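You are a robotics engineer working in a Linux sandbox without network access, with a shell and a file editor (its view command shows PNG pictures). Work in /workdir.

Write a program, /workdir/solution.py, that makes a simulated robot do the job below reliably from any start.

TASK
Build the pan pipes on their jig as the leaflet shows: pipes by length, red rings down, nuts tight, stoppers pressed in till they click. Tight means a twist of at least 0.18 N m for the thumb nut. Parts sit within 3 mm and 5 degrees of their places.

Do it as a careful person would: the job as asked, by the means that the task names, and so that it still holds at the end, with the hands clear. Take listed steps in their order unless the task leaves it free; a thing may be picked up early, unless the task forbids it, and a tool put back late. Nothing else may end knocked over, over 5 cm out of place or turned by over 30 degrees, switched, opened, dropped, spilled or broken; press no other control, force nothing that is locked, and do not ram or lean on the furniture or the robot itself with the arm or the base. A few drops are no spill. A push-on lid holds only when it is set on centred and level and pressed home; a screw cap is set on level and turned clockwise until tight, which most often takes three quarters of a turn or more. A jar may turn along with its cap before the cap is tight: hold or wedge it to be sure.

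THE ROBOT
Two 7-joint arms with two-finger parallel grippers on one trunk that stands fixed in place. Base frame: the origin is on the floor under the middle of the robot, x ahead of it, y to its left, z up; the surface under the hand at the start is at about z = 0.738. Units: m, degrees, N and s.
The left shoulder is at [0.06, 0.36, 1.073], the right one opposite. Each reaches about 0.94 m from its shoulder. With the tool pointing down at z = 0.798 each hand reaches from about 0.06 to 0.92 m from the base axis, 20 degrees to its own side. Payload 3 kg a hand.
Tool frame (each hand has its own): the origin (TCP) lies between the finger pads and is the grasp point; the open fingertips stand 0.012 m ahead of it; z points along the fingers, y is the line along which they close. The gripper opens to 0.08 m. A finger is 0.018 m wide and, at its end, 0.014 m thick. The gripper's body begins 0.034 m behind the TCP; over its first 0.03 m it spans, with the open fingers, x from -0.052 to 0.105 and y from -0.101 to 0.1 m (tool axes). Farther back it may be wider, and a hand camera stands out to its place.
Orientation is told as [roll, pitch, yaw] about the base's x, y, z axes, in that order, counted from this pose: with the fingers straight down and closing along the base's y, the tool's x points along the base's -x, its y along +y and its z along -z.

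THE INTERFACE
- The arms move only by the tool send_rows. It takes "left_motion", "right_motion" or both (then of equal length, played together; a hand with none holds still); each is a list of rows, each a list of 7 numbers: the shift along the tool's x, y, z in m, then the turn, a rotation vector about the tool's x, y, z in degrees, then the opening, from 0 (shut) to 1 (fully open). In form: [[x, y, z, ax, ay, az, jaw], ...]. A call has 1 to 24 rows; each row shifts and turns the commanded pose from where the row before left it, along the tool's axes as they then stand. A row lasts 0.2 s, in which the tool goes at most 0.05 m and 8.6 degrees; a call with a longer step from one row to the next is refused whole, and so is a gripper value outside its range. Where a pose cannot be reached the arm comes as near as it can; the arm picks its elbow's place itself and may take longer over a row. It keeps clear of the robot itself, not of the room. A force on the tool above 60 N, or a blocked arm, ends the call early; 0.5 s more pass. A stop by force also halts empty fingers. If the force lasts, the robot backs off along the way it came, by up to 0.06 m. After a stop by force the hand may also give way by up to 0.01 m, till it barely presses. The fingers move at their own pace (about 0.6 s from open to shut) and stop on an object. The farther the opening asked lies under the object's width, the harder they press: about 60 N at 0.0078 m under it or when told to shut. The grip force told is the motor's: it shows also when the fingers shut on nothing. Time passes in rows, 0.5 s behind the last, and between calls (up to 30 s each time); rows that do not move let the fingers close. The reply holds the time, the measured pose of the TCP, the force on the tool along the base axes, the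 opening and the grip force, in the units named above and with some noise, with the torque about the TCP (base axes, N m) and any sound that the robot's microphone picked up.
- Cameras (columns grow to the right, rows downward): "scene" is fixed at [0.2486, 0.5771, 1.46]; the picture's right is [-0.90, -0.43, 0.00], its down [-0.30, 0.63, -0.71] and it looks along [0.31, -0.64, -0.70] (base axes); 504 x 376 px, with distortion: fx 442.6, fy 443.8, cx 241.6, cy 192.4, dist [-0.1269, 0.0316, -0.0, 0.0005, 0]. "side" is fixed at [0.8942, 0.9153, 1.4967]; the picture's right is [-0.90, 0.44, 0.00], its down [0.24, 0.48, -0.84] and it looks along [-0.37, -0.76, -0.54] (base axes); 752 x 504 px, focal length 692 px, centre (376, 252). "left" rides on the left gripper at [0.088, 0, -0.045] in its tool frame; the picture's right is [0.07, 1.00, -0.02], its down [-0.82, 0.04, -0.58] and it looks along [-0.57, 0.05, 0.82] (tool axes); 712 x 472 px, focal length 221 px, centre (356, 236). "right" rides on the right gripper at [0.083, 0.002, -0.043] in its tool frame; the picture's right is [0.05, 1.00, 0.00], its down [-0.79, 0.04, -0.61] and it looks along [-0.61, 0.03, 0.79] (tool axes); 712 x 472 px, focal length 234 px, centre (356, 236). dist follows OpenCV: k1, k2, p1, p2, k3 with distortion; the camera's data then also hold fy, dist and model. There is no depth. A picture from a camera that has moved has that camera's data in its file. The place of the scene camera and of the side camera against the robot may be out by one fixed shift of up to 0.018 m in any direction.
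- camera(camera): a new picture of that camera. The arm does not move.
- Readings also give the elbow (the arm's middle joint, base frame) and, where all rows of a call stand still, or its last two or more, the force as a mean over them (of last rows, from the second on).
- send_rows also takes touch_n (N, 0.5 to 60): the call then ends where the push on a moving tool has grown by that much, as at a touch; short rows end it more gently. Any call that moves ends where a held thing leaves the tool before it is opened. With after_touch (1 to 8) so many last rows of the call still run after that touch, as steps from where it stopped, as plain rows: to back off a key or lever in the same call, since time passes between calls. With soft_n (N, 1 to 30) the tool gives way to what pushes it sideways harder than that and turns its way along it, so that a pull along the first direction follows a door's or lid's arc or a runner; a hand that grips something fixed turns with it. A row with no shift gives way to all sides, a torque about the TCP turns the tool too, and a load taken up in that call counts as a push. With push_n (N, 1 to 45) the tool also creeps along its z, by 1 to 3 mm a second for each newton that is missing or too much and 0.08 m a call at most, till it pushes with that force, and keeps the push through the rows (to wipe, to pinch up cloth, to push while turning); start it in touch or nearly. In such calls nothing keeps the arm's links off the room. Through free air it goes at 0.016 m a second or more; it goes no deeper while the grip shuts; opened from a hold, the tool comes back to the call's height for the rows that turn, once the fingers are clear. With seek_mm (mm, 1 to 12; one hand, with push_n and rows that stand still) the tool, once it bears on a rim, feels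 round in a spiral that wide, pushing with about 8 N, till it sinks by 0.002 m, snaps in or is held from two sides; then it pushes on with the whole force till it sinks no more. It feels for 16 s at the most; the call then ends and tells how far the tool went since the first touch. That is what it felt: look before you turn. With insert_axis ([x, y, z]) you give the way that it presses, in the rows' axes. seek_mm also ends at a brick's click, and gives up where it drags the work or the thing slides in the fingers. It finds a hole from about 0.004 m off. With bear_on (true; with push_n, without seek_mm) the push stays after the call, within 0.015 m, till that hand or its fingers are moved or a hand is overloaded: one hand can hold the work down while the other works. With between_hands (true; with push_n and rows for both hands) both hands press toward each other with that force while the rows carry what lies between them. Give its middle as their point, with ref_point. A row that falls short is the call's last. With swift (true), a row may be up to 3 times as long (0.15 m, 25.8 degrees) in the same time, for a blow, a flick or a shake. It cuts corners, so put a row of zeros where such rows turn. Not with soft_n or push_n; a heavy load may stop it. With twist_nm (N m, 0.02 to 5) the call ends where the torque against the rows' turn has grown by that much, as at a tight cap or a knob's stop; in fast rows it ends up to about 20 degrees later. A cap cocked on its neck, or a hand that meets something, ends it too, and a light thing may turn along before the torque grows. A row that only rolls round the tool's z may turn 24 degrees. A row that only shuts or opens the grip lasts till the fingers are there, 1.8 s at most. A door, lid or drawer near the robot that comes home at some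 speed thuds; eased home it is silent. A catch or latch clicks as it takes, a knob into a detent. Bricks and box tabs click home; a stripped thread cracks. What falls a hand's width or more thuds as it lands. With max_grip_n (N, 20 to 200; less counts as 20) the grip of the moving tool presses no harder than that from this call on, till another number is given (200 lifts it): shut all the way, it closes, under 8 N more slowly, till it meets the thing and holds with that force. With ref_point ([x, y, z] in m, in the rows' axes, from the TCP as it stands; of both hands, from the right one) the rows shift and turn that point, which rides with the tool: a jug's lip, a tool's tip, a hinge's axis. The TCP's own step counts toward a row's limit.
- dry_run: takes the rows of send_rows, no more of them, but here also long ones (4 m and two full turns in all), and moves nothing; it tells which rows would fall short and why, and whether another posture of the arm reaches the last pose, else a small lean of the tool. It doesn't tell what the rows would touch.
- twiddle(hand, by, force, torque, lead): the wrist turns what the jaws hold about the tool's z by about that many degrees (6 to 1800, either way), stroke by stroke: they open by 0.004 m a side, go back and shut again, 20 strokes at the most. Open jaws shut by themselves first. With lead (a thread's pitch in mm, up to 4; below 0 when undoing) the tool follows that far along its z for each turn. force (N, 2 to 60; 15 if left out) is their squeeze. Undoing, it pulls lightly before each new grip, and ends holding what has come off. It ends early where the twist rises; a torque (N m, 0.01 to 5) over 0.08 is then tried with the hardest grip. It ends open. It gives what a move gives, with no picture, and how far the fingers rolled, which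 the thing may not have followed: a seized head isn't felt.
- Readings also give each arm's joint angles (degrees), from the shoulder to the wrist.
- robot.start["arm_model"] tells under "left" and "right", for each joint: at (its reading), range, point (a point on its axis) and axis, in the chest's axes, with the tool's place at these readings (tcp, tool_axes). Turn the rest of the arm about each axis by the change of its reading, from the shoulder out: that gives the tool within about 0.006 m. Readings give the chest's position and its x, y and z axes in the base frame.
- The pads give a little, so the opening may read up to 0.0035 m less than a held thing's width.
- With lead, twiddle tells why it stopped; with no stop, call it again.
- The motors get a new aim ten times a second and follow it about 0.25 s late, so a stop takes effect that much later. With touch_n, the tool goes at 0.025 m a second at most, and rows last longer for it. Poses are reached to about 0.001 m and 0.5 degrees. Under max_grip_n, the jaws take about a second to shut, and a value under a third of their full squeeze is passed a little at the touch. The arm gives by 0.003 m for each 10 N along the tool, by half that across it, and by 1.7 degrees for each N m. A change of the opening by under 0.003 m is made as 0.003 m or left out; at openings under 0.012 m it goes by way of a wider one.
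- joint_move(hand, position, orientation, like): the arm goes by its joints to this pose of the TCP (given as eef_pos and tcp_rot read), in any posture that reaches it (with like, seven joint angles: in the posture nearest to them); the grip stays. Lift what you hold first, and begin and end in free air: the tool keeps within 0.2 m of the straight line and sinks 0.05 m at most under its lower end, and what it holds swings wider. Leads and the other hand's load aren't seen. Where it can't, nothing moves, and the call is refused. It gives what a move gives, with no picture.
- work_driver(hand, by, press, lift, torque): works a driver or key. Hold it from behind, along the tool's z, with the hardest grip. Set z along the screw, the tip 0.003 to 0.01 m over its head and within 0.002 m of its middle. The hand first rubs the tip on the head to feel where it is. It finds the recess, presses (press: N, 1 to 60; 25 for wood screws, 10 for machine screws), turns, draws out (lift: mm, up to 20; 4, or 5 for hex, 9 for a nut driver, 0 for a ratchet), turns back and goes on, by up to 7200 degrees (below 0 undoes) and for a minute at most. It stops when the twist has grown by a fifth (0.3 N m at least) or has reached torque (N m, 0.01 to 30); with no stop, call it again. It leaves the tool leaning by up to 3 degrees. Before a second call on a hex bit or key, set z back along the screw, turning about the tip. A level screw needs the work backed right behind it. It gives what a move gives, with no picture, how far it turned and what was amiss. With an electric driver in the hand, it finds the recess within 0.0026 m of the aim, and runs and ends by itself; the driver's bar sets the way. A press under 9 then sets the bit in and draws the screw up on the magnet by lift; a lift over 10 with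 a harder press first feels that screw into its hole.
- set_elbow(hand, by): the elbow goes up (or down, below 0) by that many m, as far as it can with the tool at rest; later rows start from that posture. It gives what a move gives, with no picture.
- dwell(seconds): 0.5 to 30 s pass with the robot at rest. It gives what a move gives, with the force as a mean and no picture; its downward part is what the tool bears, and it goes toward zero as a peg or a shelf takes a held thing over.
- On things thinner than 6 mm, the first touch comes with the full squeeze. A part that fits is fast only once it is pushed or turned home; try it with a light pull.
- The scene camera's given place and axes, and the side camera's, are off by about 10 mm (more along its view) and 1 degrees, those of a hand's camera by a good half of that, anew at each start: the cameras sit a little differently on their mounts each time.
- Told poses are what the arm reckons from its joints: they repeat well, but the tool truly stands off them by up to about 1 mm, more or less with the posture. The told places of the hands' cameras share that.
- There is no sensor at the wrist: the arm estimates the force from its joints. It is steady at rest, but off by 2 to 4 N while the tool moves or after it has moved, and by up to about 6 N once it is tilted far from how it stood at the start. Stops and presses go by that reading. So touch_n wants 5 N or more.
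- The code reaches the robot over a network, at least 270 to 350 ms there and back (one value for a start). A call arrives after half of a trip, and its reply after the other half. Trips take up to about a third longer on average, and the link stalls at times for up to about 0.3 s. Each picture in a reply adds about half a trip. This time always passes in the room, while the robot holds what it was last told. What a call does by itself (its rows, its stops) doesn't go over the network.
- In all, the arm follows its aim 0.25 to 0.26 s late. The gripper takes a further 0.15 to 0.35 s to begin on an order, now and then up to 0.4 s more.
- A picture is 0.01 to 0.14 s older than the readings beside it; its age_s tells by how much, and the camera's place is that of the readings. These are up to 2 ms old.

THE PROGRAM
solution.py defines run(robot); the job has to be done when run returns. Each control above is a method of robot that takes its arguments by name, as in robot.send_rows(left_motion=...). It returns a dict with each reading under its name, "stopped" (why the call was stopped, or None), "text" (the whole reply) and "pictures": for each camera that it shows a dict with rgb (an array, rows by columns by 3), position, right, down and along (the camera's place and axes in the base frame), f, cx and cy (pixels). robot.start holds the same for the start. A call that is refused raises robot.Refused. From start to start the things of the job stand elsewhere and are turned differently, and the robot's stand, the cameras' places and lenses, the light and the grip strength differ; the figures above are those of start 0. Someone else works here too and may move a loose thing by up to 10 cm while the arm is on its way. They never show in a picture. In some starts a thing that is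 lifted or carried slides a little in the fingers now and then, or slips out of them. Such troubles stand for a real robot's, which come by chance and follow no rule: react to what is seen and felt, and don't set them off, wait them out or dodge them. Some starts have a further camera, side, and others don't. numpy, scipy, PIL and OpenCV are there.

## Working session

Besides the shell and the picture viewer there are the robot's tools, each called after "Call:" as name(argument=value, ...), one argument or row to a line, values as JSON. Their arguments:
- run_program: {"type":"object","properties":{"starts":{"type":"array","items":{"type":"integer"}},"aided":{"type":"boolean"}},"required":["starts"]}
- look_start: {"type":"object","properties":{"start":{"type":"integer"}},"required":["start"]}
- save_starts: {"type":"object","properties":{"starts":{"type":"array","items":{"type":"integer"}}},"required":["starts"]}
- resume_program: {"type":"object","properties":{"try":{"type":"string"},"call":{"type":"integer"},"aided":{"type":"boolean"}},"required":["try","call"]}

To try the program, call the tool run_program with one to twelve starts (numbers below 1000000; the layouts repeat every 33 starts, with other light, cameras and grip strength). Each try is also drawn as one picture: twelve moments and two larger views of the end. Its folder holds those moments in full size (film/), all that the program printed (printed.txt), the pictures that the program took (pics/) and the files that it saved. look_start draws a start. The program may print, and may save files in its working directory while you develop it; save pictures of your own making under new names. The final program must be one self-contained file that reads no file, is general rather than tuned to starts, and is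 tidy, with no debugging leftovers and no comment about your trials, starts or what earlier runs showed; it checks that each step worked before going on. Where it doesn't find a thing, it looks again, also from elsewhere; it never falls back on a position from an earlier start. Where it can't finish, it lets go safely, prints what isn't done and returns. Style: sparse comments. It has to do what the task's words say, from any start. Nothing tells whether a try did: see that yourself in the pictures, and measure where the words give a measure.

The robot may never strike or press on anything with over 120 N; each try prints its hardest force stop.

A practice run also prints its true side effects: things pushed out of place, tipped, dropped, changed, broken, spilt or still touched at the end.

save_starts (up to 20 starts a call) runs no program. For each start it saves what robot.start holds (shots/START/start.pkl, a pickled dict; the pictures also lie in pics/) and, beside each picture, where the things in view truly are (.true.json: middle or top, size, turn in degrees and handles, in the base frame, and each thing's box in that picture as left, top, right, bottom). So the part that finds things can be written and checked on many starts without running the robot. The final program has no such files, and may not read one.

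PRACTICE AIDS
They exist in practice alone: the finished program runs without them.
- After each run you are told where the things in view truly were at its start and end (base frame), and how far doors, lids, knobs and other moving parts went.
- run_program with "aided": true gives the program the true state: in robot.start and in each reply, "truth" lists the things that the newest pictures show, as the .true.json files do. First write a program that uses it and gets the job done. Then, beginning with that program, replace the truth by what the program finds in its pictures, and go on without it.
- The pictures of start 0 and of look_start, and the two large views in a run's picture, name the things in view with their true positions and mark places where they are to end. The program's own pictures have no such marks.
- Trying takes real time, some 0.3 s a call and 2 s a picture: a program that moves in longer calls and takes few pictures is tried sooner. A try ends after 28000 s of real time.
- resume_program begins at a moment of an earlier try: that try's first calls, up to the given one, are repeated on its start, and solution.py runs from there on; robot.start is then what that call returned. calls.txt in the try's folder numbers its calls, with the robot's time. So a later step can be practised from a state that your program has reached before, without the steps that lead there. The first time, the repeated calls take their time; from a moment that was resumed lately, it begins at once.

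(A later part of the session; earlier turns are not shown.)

```bash
cd /workdir; wc -l src/*; cat src/a_geom.py src/d_arm.py
```

```text
  212 src/a_geom.py
  253 src/b_vision.py
  276 src/c_bench.py
  221 src/d_arm.py
  268 src/e_plan.py
  442 src/f_job.py
  139 src/z_debug.py
 1811 total
"""Builds the pan pipes on their jig, guided by the two hand cameras. Lengths in mm, angles in degrees."""
import itertools
from collections import namedtuple
from contextlib import suppress
from functools import cached_property, lru_cache, partial

import cv2
import numpy as np
from scipy.optimize import least_squares
from scipy.spatial.transform import Rotation

norm, inv = np.linalg.norm, np.linalg.inv
UP = np.array([0., 0., 1.])
WOOD, GREEN, RED, DULL = range(4)

# Nominal sizes; the kit's scale is measured.
BAND_THICK, POST_X, POST_TOP, COLLAR_TOP = 11.7, 130.5, 55.5, 33.4
JIG_TOP, POCKET_FLOOR, POCKET_TOP = 20.7, 31.8, 38.9
BAND_TOP = POCKET_FLOOR + COLLAR_TOP + BAND_THICK
LEVELS = 0, -10, 10.2, JIG_TOP, POCKET_TOP, POCKET_FLOOR + BAND_THICK, BAND_TOP
NUT_HEIGHT, PIPE_RADIUS, SHANK, STOPPER_HEIGHT = 12.4, 8.3, 9.9, 22.3
HOLES_X = 23.05 * (3.5 - np.arange(8))
RINGS_X = 48. * (3.5 - np.arange(8))
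PIPES = {f'pipe {i + 1}': 202.1 * k for i, k in enumerate((1, 8 / 9, 4 / 5, 2 / 3, 3 / 5, 1 / 2, 4 / 9, 2 / 5))}
KIT = {'post band': 1, 'plain band': 1, 'nut': 2, **dict.fromkeys(PIPES, 1), 'stopper': 8}


def box(x, y, z, colour=WOOD):
    return [*((a + b) / 2 for a, b in (x, y, z)), *(abs(a - b) / 2 for a, b in (x, y, z)), False, colour, 0]


def rod(x, y, radius, z, colour=WOOD, flare=0.):
    return [x, y, sum(z) / 2, radius, radius, (z[1] - z[0]) / 2, True, colour, flare]


def make_shapes():
    """Solids (centre, half sizes, round, colour, flare at the foot) and hole mouths (x, y, z, radius) of each kind of thing."""
    band = [box((-144.8, 144.8), (-14.3, 14.3), (0, BAND_THICK), DULL)]
    holes = [(x, 0, BAND_THICK, 8.95) for x in HOLES_X]
    jig, posts, pegs = [box((-158.7, 158.7), (-38, 38), (6, JIG_TOP))], [], []
    for s in (1, -1):
        jig += [box((113.2 * s, 157 * s), (-26.7, 26.7), (JIG_TOP, POCKET_FLOOR)),
                box((145.3 * s, 157 * s), (-26.7, 26.7), (POCKET_FLOOR, POCKET_TOP))]
        jig += [box((113.2 * s, 145.3 * s), (15 * t, 26.7 * t), (POCKET_FLOOR, POCKET_TOP)) for t in (1, -1)]
        posts += [rod(POST_X * s, 0, 5.75, (BAND_THICK, COLLAR_TOP)), rod(POST_X * s, 0, 2.8, (COLLAR_TOP, POST_TOP))]
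        pegs += [rod(x * s, y, 4.5, (0, 26)) for x, y in ((240, -79), (240, -156), (317.5, -67), (317.5, -140))]
        pegs += [box((x * s - 5, x * s + 5), (55, 95), (0, 7.6)) for x in (60.5, 273)]
    shapes = {
        'rings': ([rod(x, 0, 12.5, (0, 10.2)) for x in RINGS_X], [(x, 0, 10.2, 6.2) for x in RINGS_X]),
        'pegs': (pegs, []),
        'jig': (jig, []),
        'post band': (band + posts, holes),
        'plain band': (band, holes + [(x, 0, BAND_THICK, 3.15) for x in (POST_X, -POST_X)]),
        'nut': ([rod(0, 0, 11.9, (3.7, NUT_HEIGHT))], [(0, 0, NUT_HEIGHT, 2.5)]),
        'stopper': ([rod(0, 0, 5.85, (.6, SHANK)), rod(0, 0, 7.6, (SHANK, 21.4), GREEN, .6)], []),
    }
    for name, length in PIPES.items():
        shapes[name] = ([rod(0, 0, PIPE_RADIUS, (2, 8.7), RED), rod(0, 0, PIPE_RADIUS, (8.7, length))],
                        [(0, 0, length, 6.45)])
    return {kind: (np.array(solids, float), holes) for kind, (solids, holes) in shapes.items()}


SHAPES = make_shapes()


def twist(step):
    T = np.eye(4)
    T[:3, :3], T[:3, 3] = cv2.Rodrigues(np.radians(step[3:6]))[0], step[:3]
    return T


def pose(at=(0, 0, 0), yaw=0., pitch=0., roll=0.):
    return twist([*at, 0, 0, yaw]) @ twist([0, 0, 0, 0, pitch, 0]) @ twist([0, 0, 0, roll, 0, 0])


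def apply(T, points):
    return np.asarray(points, float) @ T[:3, :3].T + T[:3, 3]


def apart(a, b, shift, turn):
    step = inv(a) @ b
    return norm(step[:3, 3]) > shift or np.trace(step) < 2 + 2 * np.cos(np.radians(turn))


def unit(v):
    return v / (norm(v, axis=-1, keepdims=True) + 1e-12)


def heading(v):
    return np.degrees(np.arctan2(v[1], v[0]))


def wrap(angle):
    return (angle + 180) % 360 - 180


def around(radians):
    return np.stack([np.cos(radians), np.sin(radians), np.zeros_like(radians)], -1)


def spaced(n):
    return (np.arange(n) + .5) / n * 2 - 1


@lru_cache
def surface_points(kind):
    points = []
    for *values, round_, _, _ in SHAPES[kind][0]:
        centre, half = np.reshape(values, (2, 3))
        x, y, z = (np.linspace(-h, h, int(h / 3) + 2) for h in half)
        if round_:
            rim = np.vstack([around(spaced(14) * np.pi) * half[0], np.zeros(3)])
            points += [centre + rim + h * UP for h in z]
        else:
            points.append(centre + list(itertools.product(x, y, z[-1:])))
    return np.vstack(points)


class Thing:
    """A rigid body of boxes and upright cylinders. Its z points up once it is built in, from its lowest face."""

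    def __init__(self, kind, T, scale=1., shape=None):
        self.kind, self.T, self.scale = kind, T, scale
        self.solids, self.holes = shape or SHAPES[kind]
        self.height = (self.solids[:, 2] + self.solids[:, 5]).max()
        self.radius = norm(np.abs(self.solids[:, :3] - UP * self.height / 2) + self.solids[:, 3:6], axis=1).max() * scale

    def world(self, points):
        return apply(self.T, np.multiply(points, self.scale))

    def local(self, points):
        return (points - self.T[:3, 3]) @ self.T[:3, :3] / self.scale

    @property
    def middle(self):
        return self.world([0, 0, self.height / 2])

    def cloud(self, swell=1.):
        return self.world(surface_points(self.kind) * [swell, swell, 1])

    def extents(self, carrier):
        """The lower and upper corners of boxes round the solids, with the thing riding on the carrier pose."""
        T = carrier @ self.T
        centres, halves = apply(T, self.solids[:, :3] * self.scale), self.solids[:, 3:6] @ np.abs(T[:3, :3].T) * self.scale
        return centres - halves, centres + halves

    def distance(self, points):
        offset = np.abs(self.local(points)[:, None] - self.solids[:, :3])
        radial = norm(offset[..., :2], axis=2) - self.solids[:, 3]
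        offset -= self.solids[:, 3:6]
        round_ = self.solids[:, 6] > 0
        offset[:, round_, 0], offset[:, round_, 1] = radial[:, round_], -np.inf
        return (norm(np.maximum(offset, 0), axis=2) + np.minimum(offset.max(2), 0)).min(1) * self.scale

    def hides(self, eye, points, margin):
        eye = self.local(eye)
        rays = (self.local(points) - eye)[:, None] + 1e-9
        centre, half = self.solids[:, :3] - eye, self.solids[:, 3:6] + margin
        near, far = (centre - half * np.sign(rays)) / rays, (centre + half * np.sign(rays)) / rays
        a, b = (rays[..., :2] ** 2).sum(2), (rays[..., :2] * centre[:, :2]).sum(2)
        root = np.sqrt(np.maximum(b * b - a * ((centre[:, :2] ** 2).sum(1) - half[:, 0] ** 2), 0))
        round_ = self.solids[:, 6] > 0
        near[:, round_, :2], far[:, round_, :2] = ((b - root) / a)[:, round_, None], ((b + root) / a)[:, round_, None]
        near = near.max(2)
        return ((near < far.min(2)) & (near > 0) & (near < 1)).any(1)

    def outline(self, eye):
        """Points on the edges seen from eye, with the step along the edge, the outward way and the inner colour."""
        e, parts = self.local(eye), []

        def line(middle, half, outward, colour):
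            n = int(np.clip(norm(half) / 1.2, 2, 16))
            parts.append(np.hstack([middle + spaced(n)[:, None] * half,
                                    np.tile([*half * 2 / n, *outward, colour], (n, 1))]))

        def arc(centre, radius, middle, span, sign, colour):
            n = int(np.clip(radius * span * 2, 6, 28) if sign < 0 else np.clip(radius * span / 2, 5, 16))
            out = around(middle + spaced(n) * span)
            parts.append(np.hstack([centre + out * radius, np.cross(UP, out) * radius * span * 2 / n, out * sign,
                                    np.full((n, 1), colour)]))

        for *values, round_, colour, flare in self.solids:
            centre, half = np.reshape(values, (2, 3))
            to, axes = e - centre, np.diag(half)
            if round_:
                facing, span = np.arctan2(to[1], to[0]), np.arccos(min(half[0] / norm(to[:2]), .999))
                for s in (1, -1):
                    out = around(facing + s * span)
                    line(centre + out * (half[0] + flare / 2), axes[2] - out * flare / 2, out, colour)
                    rim = (facing + np.pi, np.pi - span) if to[2] * s > half[2] else (facing, span)
                    arc(centre + s * axes[2], half[0] + flare * (s < 0), *rim, 1, colour)
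            else:
                for (i, j, k), s in itertools.product(itertools.permutations(range(3)), (1, -1)):
                    if abs(to[i]) > half[i] and not (to[j] * s > half[j] and j > i):
                        line(centre + np.sign(to[i]) * axes[i] + s * axes[j], axes[k], unit(s * axes[j]), colour)
        for *centre, radius in self.holes:
            if e[2] > centre[2]:
                arc(centre + .12 * UP, radius, 0, np.pi, -1, DULL if 'band' in self.kind else WOOD)
        rows, R = np.vstack(parts), self.T[:3, :3]
        points, along, outward = self.world(rows[:, :3]), rows[:, 3:6] @ R.T, rows[:, 6:9] @ R.T
        keep = (self.distance(points + .4 * outward) > .1) & ~self.hides(eye, points, -.15)
        return points[keep], along[keep], outward[keep], rows[keep, 9].astype(int)


def hand_thing(T, gap):
    solids = [box((-21, 21), (-102, 102), (-112, -34)), box((-53, -21), (-18, 18), (-112, -47)),
              box((70, 118), (-26, 26), (-90, -44)), box((21, 95), (-22, 22), (-130, -72)),
              rod(0, 0, 48, (-290, -112))]
    for s in (1, -1):
        for half, inner, outer, z in ((9, 0, 14.5, (-8, 12.3)), (10, 4, 21, (-20, -8)), (11, 9, 27, (-34, -20))):
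            solids.append(box((-half, half), (s * (gap / 2 + inner), s * (gap / 2 + outer)), z))
    return Thing('hand', T, shape=(np.array(solids, float), []))
DOWNWARD = np.diag([-1., 1., -1., 1.])


class Trouble(Exception):
    """A step did not go as planned."""


class Slip(Trouble):
    """The load has left the fingers."""


class NoWay(Trouble):
    """There is no free way to a pose; nothing has moved."""


def tool(at, yaw=0., pitch=0., roll=0.):
    """Tool pose; at yaw 0 the camera is on the robot's side, and a positive pitch raises it."""
    return pose(at, yaw, pitch, roll) @ DOWNWARD


def angles(T):
    return Rotation.from_matrix((T @ DOWNWARD)[:3, :3]).as_euler('ZYX', degrees=True)


def shifted(T, shift):
    return pose(shift) @ T


def lifted(T, height):
    """The tool pose that much higher; fingers that close aslant go along their pads."""
    way = UP - T[:3, 1] * T[2, 1] * (abs(T[2, 1]) > .1)
    return shifted(T, way * height / way[2])


def at_level(T, z):
    return shifted(T, UP * (z - T[2, 3]))


def between(a, b, step=45., turn=8.2, long_way=False):
    """Evenly spaced tool poses from a (left out) to b."""
    start, change = angles(a), wrap(angles(b) - angles(a))
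    change[0] -= long_way * np.copysign(360, change[0])
    shift = b[:3, 3] - a[:3, 3]
    n = int(max(norm(shift) / step, norm(change) / turn)) + 1
    return [tool(a[:3, 3] + shift * i / n, *(start + change * i / n)) for i in range(1, n + 1)]


def through(*poses):
    return [T for a, b in zip(poses, poses[1:]) for T in between(a, b)]


def parking(rings, arm):
    return tool([335, 450 * arm.sign, rings.T[2, 3] + 360])


def rows_for(poses, opening):
    steps = inv(poses[:-1]) @ poses[1:]
    turns = Rotation.from_matrix(steps[:, :3, :3]).as_rotvec(degrees=True)
    return np.c_[steps[:, :3, 3] / 1000, turns, [min(opening / 80, 1)] * len(steps)].round(7).tolist()


class Arm:
    def __init__(self, robot, side):
        self.robot, self.side, self.sign = robot, side, 1 if side == 'left' else -1
        self.shoulder = np.array([60., 360. * self.sign, 1073.])
        self.camera, self.reply = Camera(), robot.start
        self.aim, self.opening = self.T, self.gap
        self.load, self.grasp, self.snapped = None, None, False

    def read(self, name):
        return np.array(self.reply[f'{self.side}_{name}'], float)

    @property
    def T(self):
        return tool(self.read('eef_pos') * 1000, *self.read('tcp_rot')[::-1])

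    @property
    def gap(self):
        return float(self.read('finger_gap')) * 1000

    def posture(self, poses):
        """For each tool pose, with the elbow up: how far it is inside the arm's limits, the wrist and its hinge."""
        poses = np.reshape(poses, (-1, 4, 4))
        x, z = poses[:, :3, 0], poses[:, :3, 2]
        flange = poses[:, :3, 3] - 207 * z - self.shoulder
        forearm = unit(unit(flange * [1, 1, 0]) - UP)
        for _ in range(7):
            offset = unit(forearm - z * (forearm * z).sum(1, keepdims=True))
            wrist = flange - 88 * offset
            span, out = norm(wrist, axis=1), unit(wrist * [1, 1, 0])
            bend = np.arccos(np.clip((span ** 2 + 392.8 ** 2 - 326.6 ** 2) / (2 * 392.8 * span), -1, 1))
            rise = np.maximum(np.arcsin(wrist[:, 2] / span) - bend - np.radians(12.1), -1.5)[:, None]
            forearm = out * np.cos(rise) + UP * np.sin(rise)
        hinge = unit(np.cross(forearm, z))
        fifth = np.degrees(np.arccos(np.clip((hinge * np.cross(UP, out)).sum(1), -1, 1)))
        sixth = np.degrees(np.arccos(np.clip((forearm * z).sum(1), -1, 1)))
        seventh = heading([-(offset * x).sum(1), (np.cross(offset, x) * z).sum(1)])
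        slack = np.min([(709 - span) / 2, (span - 165) / 5, 105 - fifth, 145 - sixth,
                        154 - np.abs(wrap(seventh + 45 * self.sign))], 0)
        return slack, wrist + self.shoulder, hinge

    def within_reach(self, T):
        """The pose, drawn toward the shoulder as far as the arm's length needs."""
        while norm(self.posture(T)[1] - self.shoulder) > 695:
            T = shifted(T, unit((self.shoulder - T[:3, 3]) * [1, 1, 0]) * 4)
        return T

    def raised(self, T, level):
        """The pose, raised toward that level as far as the arm reaches."""
        poses = [at_level(T, z) for z in np.arange(level, T[2, 3], -10)] + [T]
        return next((high for high, slack in zip(poses, self.posture(poses)[0]) if slack > -1), T)

    def manages(self, poses):
        marks = [self.aim, *poses[::-(len(poses) // 24 + 1)][::-1]]
        return 'fall short' not in self.robot.dry_run(**{f'{self.side}_motion': rows_for(marks, self.opening)})['text']

    @property
    def twisted(self):
        return abs(self.read('joint angles')[2]) > 45

    def fold(self, goal):
        """Goes by the joints to a pose beside the shoulder, ending with the elbow up."""
        self.reply = self.robot.joint_move(hand=self.side, position=(goal[:3, 3] / 1000).tolist(),
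                                           orientation=angles(goal)[::-1].tolist(), like=[-18, -50, 0, 156, 0, 75, -18])
        self.aim = self.T if self.reply['stopped'] else goal

    def send(self, poses, opening=None, rest=0, **options):
        """Runs through the poses, a row each, and tells whether the call was stopped."""
        self.opening = self.opening if opening is None else opening
        poses = [self.aim, *poses]
        poses += poses[-1:] * rest
        rows = rows_for(poses, self.opening)
        self.aim = poses[-1]
        for i in range(0, len(rows), 24):
            self.reply = self.robot.send_rows(**{f'{self.side}_motion': rows[i:i + 24]}, **options)
            self.snapped |= any(sound in str(self.reply.get('heard')) for sound in ('snap', 'click'))
            if self.reply['stopped'] or i + 24 < len(rows) and apart(poses[i + 24], self.T, 15, 8):
                self.aim = self.T
                break
        if self.load:
            self.load.T = self.T @ self.grasp
            if self.gap < 5 or 'left the tool' in str(self.reply['stopped']):
                raise Slip(f'the {self.load.kind} slipped out of the fingers')
        return bool(self.reply['stopped'])

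    def follow(self, poses, opening=None, rest=1, tolerance=25.):
        if self.send(poses, opening, rest):
            raise Trouble(f'the {self.side} arm was stopped: {self.reply["stopped"]}')
        if apart(self.aim, self.T, 3, 2):
            self.aim = self.T
        if apart(poses[-1], self.T, tolerance, tolerance / 2):
            raise Trouble(f'the {self.side} arm fell short')

    def move(self, goal, step=45., opening=None, rest=1):
        self.follow(between(self.aim, goal, step), opening, rest)

    def settle(self, goal):
        """Comes down on a near goal and aims off by what the joints' friction leaves."""
        above = shifted(goal, 3 * UP)
        self.follow(between(self.aim, above, 10) + between(above, goal, 1.6), tolerance=5)
        self.send([shifted(self.aim @ inv(self.T) @ goal, -1.2 * UP)])

    def rise(self, height):
        self.move(lifted(self.aim, height), 8, rest=0)

    def descend(self, goal, beyond=0., forces=(6, 8)):
        """Goes down to the goal's level, or that far beyond, unless it touches something; tells how far above it ends."""
        for force in forces:
            depth, marks = self.height_over(goal) + beyond, [0.]
            while marks[-1] < depth:
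                marks.append(min(marks[-1] + (4 if 5 < marks[-1] < depth - 10 else 1.4), depth))
            touched = self.send([lifted(self.aim, -mark) for mark in marks[1:]], touch_n=force)
            if not touched or self.height_over(goal) < 2:
                break
        return self.height_over(goal)

    def height_over(self, goal):
        return self.T[2, 3] - goal[2, 3]

    def rub(self, radius):
        """Presses lightly and circles, so that a load that rests on the rim of its seat drops in."""
        low, shares = shifted(self.aim, -3 * UP), np.linspace(0, 1, 45)
        spiral = around(shares * 7 * np.pi) * radius * np.minimum(.3 + shares, 1)[:, None]
        self.send([shifted(low, shift) @ pose(yaw=.5 * np.sin(share * 4 * np.pi)) for shift, share in zip(spiral, shares)]
                  + [low], rest=1)
        self.aim = self.T

    def push(self, floor):
        """Presses ever harder until something snaps or the tool sinks under the floor, and tells the level that it reached."""
        start = self.T
        for force in (15, 25, 35, 45):
            self.send([shifted(self.aim, (start - self.T)[:3, 3] * [1, 1, 0])], rest=5, push_n=force)
            if self.snapped or self.T[2, 3] < floor:
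                break
        else:
            self.send([shifted(self.aim, -3.5 * UP)], rest=3)
        level = self.T[2, 3]
        self.send(between(self.aim, shifted(self.aim, 50 * UP), 8), rest=1)
        self.aim = self.T
        return level

    def roll(self, angle, step, **options):
        """Turns the tool clockwise about its own z and tells whether it was stopped."""
        count = int(abs(angle) / step) + 1
        return self.send([self.aim @ pose(yaw=angle * (i + 1) / count) for i in range(count)], **options)

    def wrench(self, angle):
        """Turns what stands between the open fingers with a hard grip, and tells the torque that ends as they open again."""
        opening = self.opening
        self.jaws(0, max_grip_n=55)
        self.roll(angle, 3.1, rest=1)
        held = self.read('ft_torque')[2]
        self.jaws(opening)
        return held - self.read('ft_torque')[2]

    def jaws(self, opening, rest=0, **options):
        self.send([], opening, rest + 1, **options)

    def look(self):
        picture = self.robot.camera(camera=self.side)['pictures'][self.side]
        return View(picture, self.camera, hand_thing(self.T, self.gap))
```

```bash
cd /workdir; cat src/e_plan.py
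```

```text
# hold: the tool's pose on the thing; builds: whether the thing can be built in when it is held so.
Style = namedtuple('Style', 'cost hold width builds')
Move = namedtuple('Move', 'cost arm thing hold width opening goal rest')
ALL_ROUND = np.array([pose(yaw=yaw) for yaw in range(0, 360, 15)])


@lru_cache
def styles(kind, scale, standing):
    """The ways to take a thing in that stance, best first."""
    name, top, found = family(kind), Thing(kind, np.eye(4)).height * scale, []
    if name == 'band':
        for x, z in itertools.product(range(-92, 93, 23), (8, 10.5, 13.6)):
            found.append(Style(abs(x) / 8 + z / 2 - 4, tool([x, 0, z]), 28.6 * scale, abs(x) < 50))
        for x, yaw in itertools.product(range(-92, 93, 23), (0, 180)):
            found.append(Style(abs(x) / 8, pose(UP * BAND_THICK / 2, roll=-90) @ tool([x, 0, 10.5], yaw), BAND_THICK, False))
        for x, pitch in itertools.product((POST_X, -POST_X), (-39, -54)) if kind == 'post band' and not standing else ():
            found.append(Style(0, tool([x * scale, 4, 29], -90, pitch), 11.5, False))
    elif name == 'nut':
        for pitch in (0, -20, -33):
            found.append(Style(-pitch, tool([0, 0, 14.3 - pitch / 14], 0, pitch), 24.6 * scale, not pitch))
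    elif name == 'pipe' and standing:
        for (pitch, cost), depth in itertools.product(((0, 0), (-18, 2), (35, 8), (-35, 12)), (15, 5)):
            found.append(Style(cost + 5 - depth / 3, tool([0, 0, top - depth], 0, pitch), 16.8 * scale, True))
    elif name == 'pipe':
        for depth in (14, 22):
            found.append(Style(0, tool([-8, 0, top - depth], 0, -45), 16.8 * scale, False))
        for z, yaw, pitch in itertools.product(np.linspace(5, top - 5, 9), (0, 180), (0, -20, 25)):
            hold = pose(pitch=-90) @ tool([z, 0, 5.6 + abs(pitch) / 9], yaw, pitch)
            found.append(Style(abs(z / top - .5) * 20 + abs(pitch) / 5, hold, 16.8 * scale, False))
    elif standing > 0:
        for pitch in (0, -15, -33):
            found.append(Style(-pitch / 2, tool([0, 0, 10.2 * scale + 13.4 - pitch / 9], 0, pitch), 16.6 * scale, True))
    elif standing < 0:
        for pitch in (-20, -33):
            hold = pose(pitch=180) @ tool([0, 0, 16 - STOPPER_HEIGHT * scale], 0, pitch)
            found.append(Style(-pitch - 20, hold, 16.6 * scale, False))
    else:
        for pitch in (-48, -43):
            found.append(Style(0, tool([-8, 0, SHANK * scale + 9], 0, pitch), 16.6 * scale, True))
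        for yaw, x, z, pitch in itertools.product(range(0, 360, 15), (0, -3, 3, -6, 6), (5.2, 14.4), (0, -12, -23)):
            level = pose(pitch=-93) @ pose([14 * scale, 0, 0], yaw)
            across = apply(inv(level), surface_points(kind) * scale)[:, 1]
            cost = abs(x) + 3 * (z - 5.2) - pitch / 5 + abs(wrap(2 * yaw)) / 60 + abs(wrap(4 * yaw)) / 25
            hold = level @ tool([x, (across.max() + across.min()) / 2, z - pitch / 9], 0, pitch)
            found.append(Style(cost, hold, np.ptp(across) + 1.2, False))
    return sorted(found, key=lambda style: style.cost)


def landings(thing, rest):
    """Poses in which the thing can be let go so that it comes to lie in the rest pose, best first."""
    if family(thing.kind) == 'band':
        rolls = (0, 15, -15, 55, -55)[:5 if thing.kind == 'plain band' else 3]
        return [rest @ pose([0, -14.3 * np.sign(roll), 0], roll=roll) @ pose([0, 14.3 * np.sign(roll), 0]) for roll in rolls]
    if stance(thing) < 0:
        rest = rest @ pose([-8.5, 0, 6], pitch=22) @ pose(-6 * UP)
    return [rest] if thing.kind in PIPES else [rest, shifted(rest, 14 * UP)]


def cheapest(options):
    return min(filter(None, options), key=lambda option: option[0], default=None)


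class Room:
    """The obstacles for one arm, as points."""

    def __init__(self, bench, arm, parked, ignore=()):
        self.bench, self.arm, self.laden = bench, arm, arm.load and arm.load not in ignore
        self.things = tuple(thing for thing in bench.things if thing not in [*ignore, arm.load])
        clouds = [thing.cloud((1.8 if thing in bench.loose else 1.3) if thing.kind in PIPES and stance(thing) else 1)
                  for thing in self.things]
        edge = [(x, y, 0) for x in range(-400, 401, 6) for y in (113, 107, 101, 95, 80, 60)]
        other_arm = parked[:3, 3] + list(itertools.product(range(-245, 116, 45), range(-140, 141, 40), range(-270, 361, 45)))
        self.points = np.vstack(clouds + [bench.rings.world(edge), other_arm])
        heights = range(0, 241, 20)
        self.bounds = bench.rings.world([(x, -255, z) for x in range(-480, 481, 20) for z in heights]
                                        + [(x, y, z) for x in (480, -480) for y in range(-255, 150, 20) for z in heights])

    def gaps(self, poses, opening, points):
        """For each pose in turn, how far the hand, its load and the wrist stay from the points, up to 20."""
        bodies = [hand_thing(np.eye(4), opening)]
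        if self.laden:
            bodies.append(Thing(self.arm.load.kind, self.arm.grasp, self.arm.load.scale))
        for T, _, wrist, hinge in zip(poses, *self.arm.posture(poses)):
            offsets = points[points[:, 2] > wrist[2] - 150] - wrist
            found = [norm(offsets - np.outer(np.clip(offsets @ hinge, -70, 70), hinge), axis=1) - 60, [20]]
            for body in bodies:
                low, high = body.extents(T)
                near = points[((points > low.min(0) - 20) & (points < high.max(0) + 20)).all(1)]
                near = near[((near[:, None] > low - 20) & (near[:, None] < high + 20)).all(2).any(1)]
                found.append(body.distance(apply(inv(T), near)))
            yield np.concatenate(found).min()

    def costs(self, poses, opening):
        """How tight each pose is for the hand and the arm; infinite where it cannot be taken."""
        hand, slack = hand_thing(np.eye(4), opening), self.arm.posture(poses)[0]
        fair = (slack > 0) & [hand.extents(T)[0][:, 2].min() > self.bench.ground(T[:3, 3]) - 1 for T in poses]
        costs = np.full(len(poses), np.inf)
        if fair.any():
            gaps, bounds = (np.array(list(self.gaps(poses[fair], opening, p))) for p in (self.points, self.bounds))
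            raised = self.arm.posture(shifted(poses[fair], 90 * UP))[0]
            reach = norm(poses[fair, :2, 3] - self.arm.shoulder[:2], axis=1)
            costs[fair] = (np.where(gaps > .3, 20 / (1 + np.abs(gaps)), np.inf) + 2 * np.maximum(10 - bounds, 0)
                           + 30 / (2 + slack[fair]) + np.maximum(2 - raised, 0) + np.maximum(300 - reach, 0) / 2)
        return costs

    def route(self, goal, opening, margin, bend, long_way, rises):
        """Up, across and down, by the first of the rises that the obstacles and the arm allow."""
        start, arm = self.arm.aim, self.arm
        side = unit(np.cross(UP, goal[:3, 3] - start[:3, 3] + [1e-3, 0, 0]))
        at_start, at_goal = self.gaps([start, goal], opening, self.points)
        least_slack = min(0, *arm.posture([start, goal])[0]) - 3
        for rise in rises:
            a, b = (arm.raised(T, max(start[2, 3], goal[2, 3]) + rise) for T in (start, goal))
            across = [a] + between(a, b, (12 if self.laden else 30) / (1 + bool(bend)), 4 if bend else 8.2, long_way)
            across = [shifted(T, side * bend * np.sin(share)) for T, share in zip(across, np.linspace(0, np.pi, len(across)))]
            places = np.array(across)[:, :3, 3]
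            needs = np.minimum(margin, at_goal - 1 + .3 * norm(places - b[:3, 3], axis=1))
            if margin < 8:
                needs = np.minimum(needs, at_start - 1 + .2 * norm(places - a[:3, 3], axis=1))
            if (arm.posture(across)[0].min() > least_slack and norm(np.diff(places, axis=0), axis=1).max() < 49
                    and all(gap > need for gap, need in zip(self.gaps(across, opening, self.points), needs))):
                up = between(start, a, 30) + [a] if apart(start, a, 1, 1) else []
                down = [b] + between(b, goal, 25) if apart(goal, b, 1, 1) else [goal]
                return up + across[1:-1] + between(across[-2], b, 12) + down

    def way_to(self, goal, opening):
        """The widest and straightest route; of the first few, one that the arm manages from its present posture."""
        shapes = itertools.product((15, 8, 4), (0, 70, -70, 140, -140), (False, True), (range(0, 261, 20), range(-180, 0, 30)))
        tried = []
        for route in itertools.islice(filter(None, (self.route(goal, opening, *shape) for shape in shapes)), 7):
            if self.arm.manages(route):
                return route
            tried.append(route)
        if not tried:
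            raise NoWay(f'no free way for the {self.arm.side} arm')
        return tried[0]


class Planner:
    def __init__(self, bench, arms):
        self.bench, self.arms = bench, arms
        self.random, self.whim, self.chosen = np.random.default_rng(0), 0., {}

    def partner(self, arm):
        return next(other for other in self.arms if other is not arm)

    def room(self, arm, *ignore):
        return Room(self.bench, arm, parking(self.bench.rings, self.partner(arm)), ignore)

    def choose(self, room, poses, opening, stride=np.inf):
        """The cheapest of the poses that point down, with its cost; after a failure the choice varies."""
        poses = poses[poses[:, 2, 2] < -.6]
        if not len(poses):
            return None
        turns = np.abs(wrap(heading(poses[:, :2, 1].T) - heading(room.arm.aim[:3, 1])))
        costs = (room.costs(poses, opening) + turns / 90 + 3 * np.abs(poses[:, 2, 0])
                 + norm(poses[:, :3, 3] - room.arm.aim[:3, 3], axis=1) / stride + self.whim * self.random.random(len(poses)))
        return (costs.min(), poses[costs.argmin()]) if np.isfinite(costs.min()) else None

    def recall(self, room, thing, poses, opening):
        """The choice among grips on the thing, made once for a plan; only on a band may the fingers close aslant."""
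        key = room.arm, room.things, poses.tobytes(), opening
        if key not in self.chosen:
            self.chosen[key] = self.choose(room, poses[np.abs(poses[:, 2, 1]) < (.7 if 'band' in thing.kind else .06)], opening)
        return self.chosen[key]

    def sweep(self, arm, at, *ignore):
        """The yaw from which the hand can turn farthest clockwise about that point, and how far."""
        room, yaws = self.room(arm, *self.bench.built, *ignore), np.arange(0, 360, 10)
        poses = np.array([tool(at, yaw) for yaw in yaws])
        free = (arm.posture(poses)[0] > 0) & (np.array(list(room.gaps(poses, 34, room.points))) > 3)
        runs = [np.argmin([*np.roll(free[::-1], i + 1), False]) * 10 - 10 for i in range(len(yaws))]
        stroke = min(max(runs) // 30 * 30, 210)
        return yaws[np.argmax(runs)] - (max(runs) - stroke) / 2, stroke

    def picks(self, room, thing, holds, width):
        for extra, cost in ((3.5, 8), (6, 3), (12, 0)):
            best = self.recall(room, thing, thing.T @ holds, width + extra)
            if not best:
                return
            yield best[0] + cost, best[1], width + extra

    def carry(self, things, target, building, ignore=()):
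        """The best way for one arm to take one of the things to the target pose."""
        best = None
        for thing, arm in itertools.product(things, self.arms):
            room = self.room(arm, thing, *ignore)
            turns = ALL_ROUND[::12] if family(thing.kind) == 'band' else ALL_ROUND
            for style in styles(thing.kind, thing.scale, stance(thing)):
                if best and best.cost < style.cost + 4:
                    break
                holds = turns @ style.hold
                pick = (style.builds or not building) and cheapest(self.picks(room, thing, holds, style.width))
                if building and family(thing.kind) in ('pipe', 'stopper'):  # from the left, the longer pipes would hide it
                    holds = holds[holds[:, 1, 1] > -.8]
                goal = pick and self.recall(room, thing, target @ holds, style.width + 5)
                if goal and building and thing.kind == 'nut':
                    yaw, stroke = self.sweep(arm, goal[1][:3, 3], *ignore)
                    goal = stroke >= 60 and (900 / stroke, tool(goal[1][:3, 3], yaw))
                if goal:
                    cost = style.cost + pick[0] + goal[0] + self.whim * self.random.random()
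                    move = Move(cost, arm, thing, inv(thing.T) @ pick[1], style.width, pick[2], goal[1],
                                None if building else target)
                    best = cheapest([best, move])
        return best

    def rests(self, thing, flat, ignore=()):
        """Copies of the thing on free spots of the mat, lying on its side or standing."""
        bench = self.bench
        if family(thing.kind) == 'band':
            poses = [pose([x, y - 6 * flat, 7.6 + 14.3 * flat], roll=-90 * flat)
                     for x in (0, -60, 60, -165, 165) for y in (75, 65, 85)]
        else:
            poses = [pose([x, y, 8.1 * flat], yaw, flat * (93 if thing.kind == 'stopper' else 90))
                     @ pose(-UP * flat * thing.height / 2)
                     for x in (0, -110, 110, -165, 165, -220, 220) for y in (45, 65)
                     for yaw in (range(0, 360, 30) if flat else [0])]
        others = np.vstack([other.cloud() for other in set(bench.things) - set(ignore) if other is not thing or thing.radius < 30])
        others = others[others[:, 2] > bench.mat + (9 if family(thing.kind) == 'band' else 0)]
        rests = [bench.make(thing.kind, bench.rings.T @ T) for T in poses]
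        return [rest for rest in rests
                if rest.distance(others[norm(others - rest.middle, axis=1) < rest.radius + 20]).min(initial=20) > 16]

    def detour(self, things, seat, ignore):
        """A move that puts one of the things, which all lie alike, down where it can be taken anew and built in."""
        thing = things[0]
        onward = [move for rest in self.rests(thing, thing.kind == 'stopper' and stance(thing) < 1, ignore)
                  if (move := self.carry([rest], seat, True, [thing, *ignore]))]
        onward = [move.thing.T for move in sorted(onward, key=lambda move: move.cost)]
        if move := self.transfer(things, onward[:12], ignore):
            return move
        for rest in self.rests(thing, True, ignore) if thing.radius > 30 and not stance(thing) else ():
            if (move := self.carry(things, rest.T, False, ignore)) and self.transfer([rest], onward[:3], [thing, *ignore]):
                return move

    def transfer(self, things, rests, ignore):
        for targets in zip(*(landings(things[0], rest) for rest in rests)):
            for target, rest in zip(targets, rests):
                if move := self.carry(things, target, False, ignore):
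                    return move._replace(rest=rest)

    def best_move(self, things, seat, ignore):
        best = self.carry(things, seat, True, ignore)
        for _, alike in itertools.groupby(sorted(things, key=stance), stance):
            if not best or best.cost > 30:
                best = cheapest([best, self.detour(list(alike), seat, ignore)])
        return best

    def clearing(self, things, seat, ignore):
        """A move that takes another loose thing out of the way to the things or their seat."""
        def nearness(other):
            return norm((np.array([seat[:3, 3]] + [thing.middle for thing in things]) - other.middle)[:, :2], axis=1).min()

        others = sorted((other for other in self.bench.loose if other not in things and nearness(other) < 220), key=nearness)
        if not self.best_move(things, seat, [*ignore, *others]):
            return None
        for other in others[::-1]:
            if self.best_move(things, seat, {*ignore, *others} - {other}):
                others.remove(other)
        for other in others:
            rests = self.rests(other, stance(other) < 1)
            if move := self.transfer([other], [rest.T for rest in rests if nearness(rest) > 150], []):
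                return move

    def plan(self, kind, seat, *ignore):
        self.chosen.clear()
        things = [thing for thing in self.bench.loose if thing.kind == kind]
        return self.best_move(things, seat, ignore) or self.clearing(things, seat, ignore)
```

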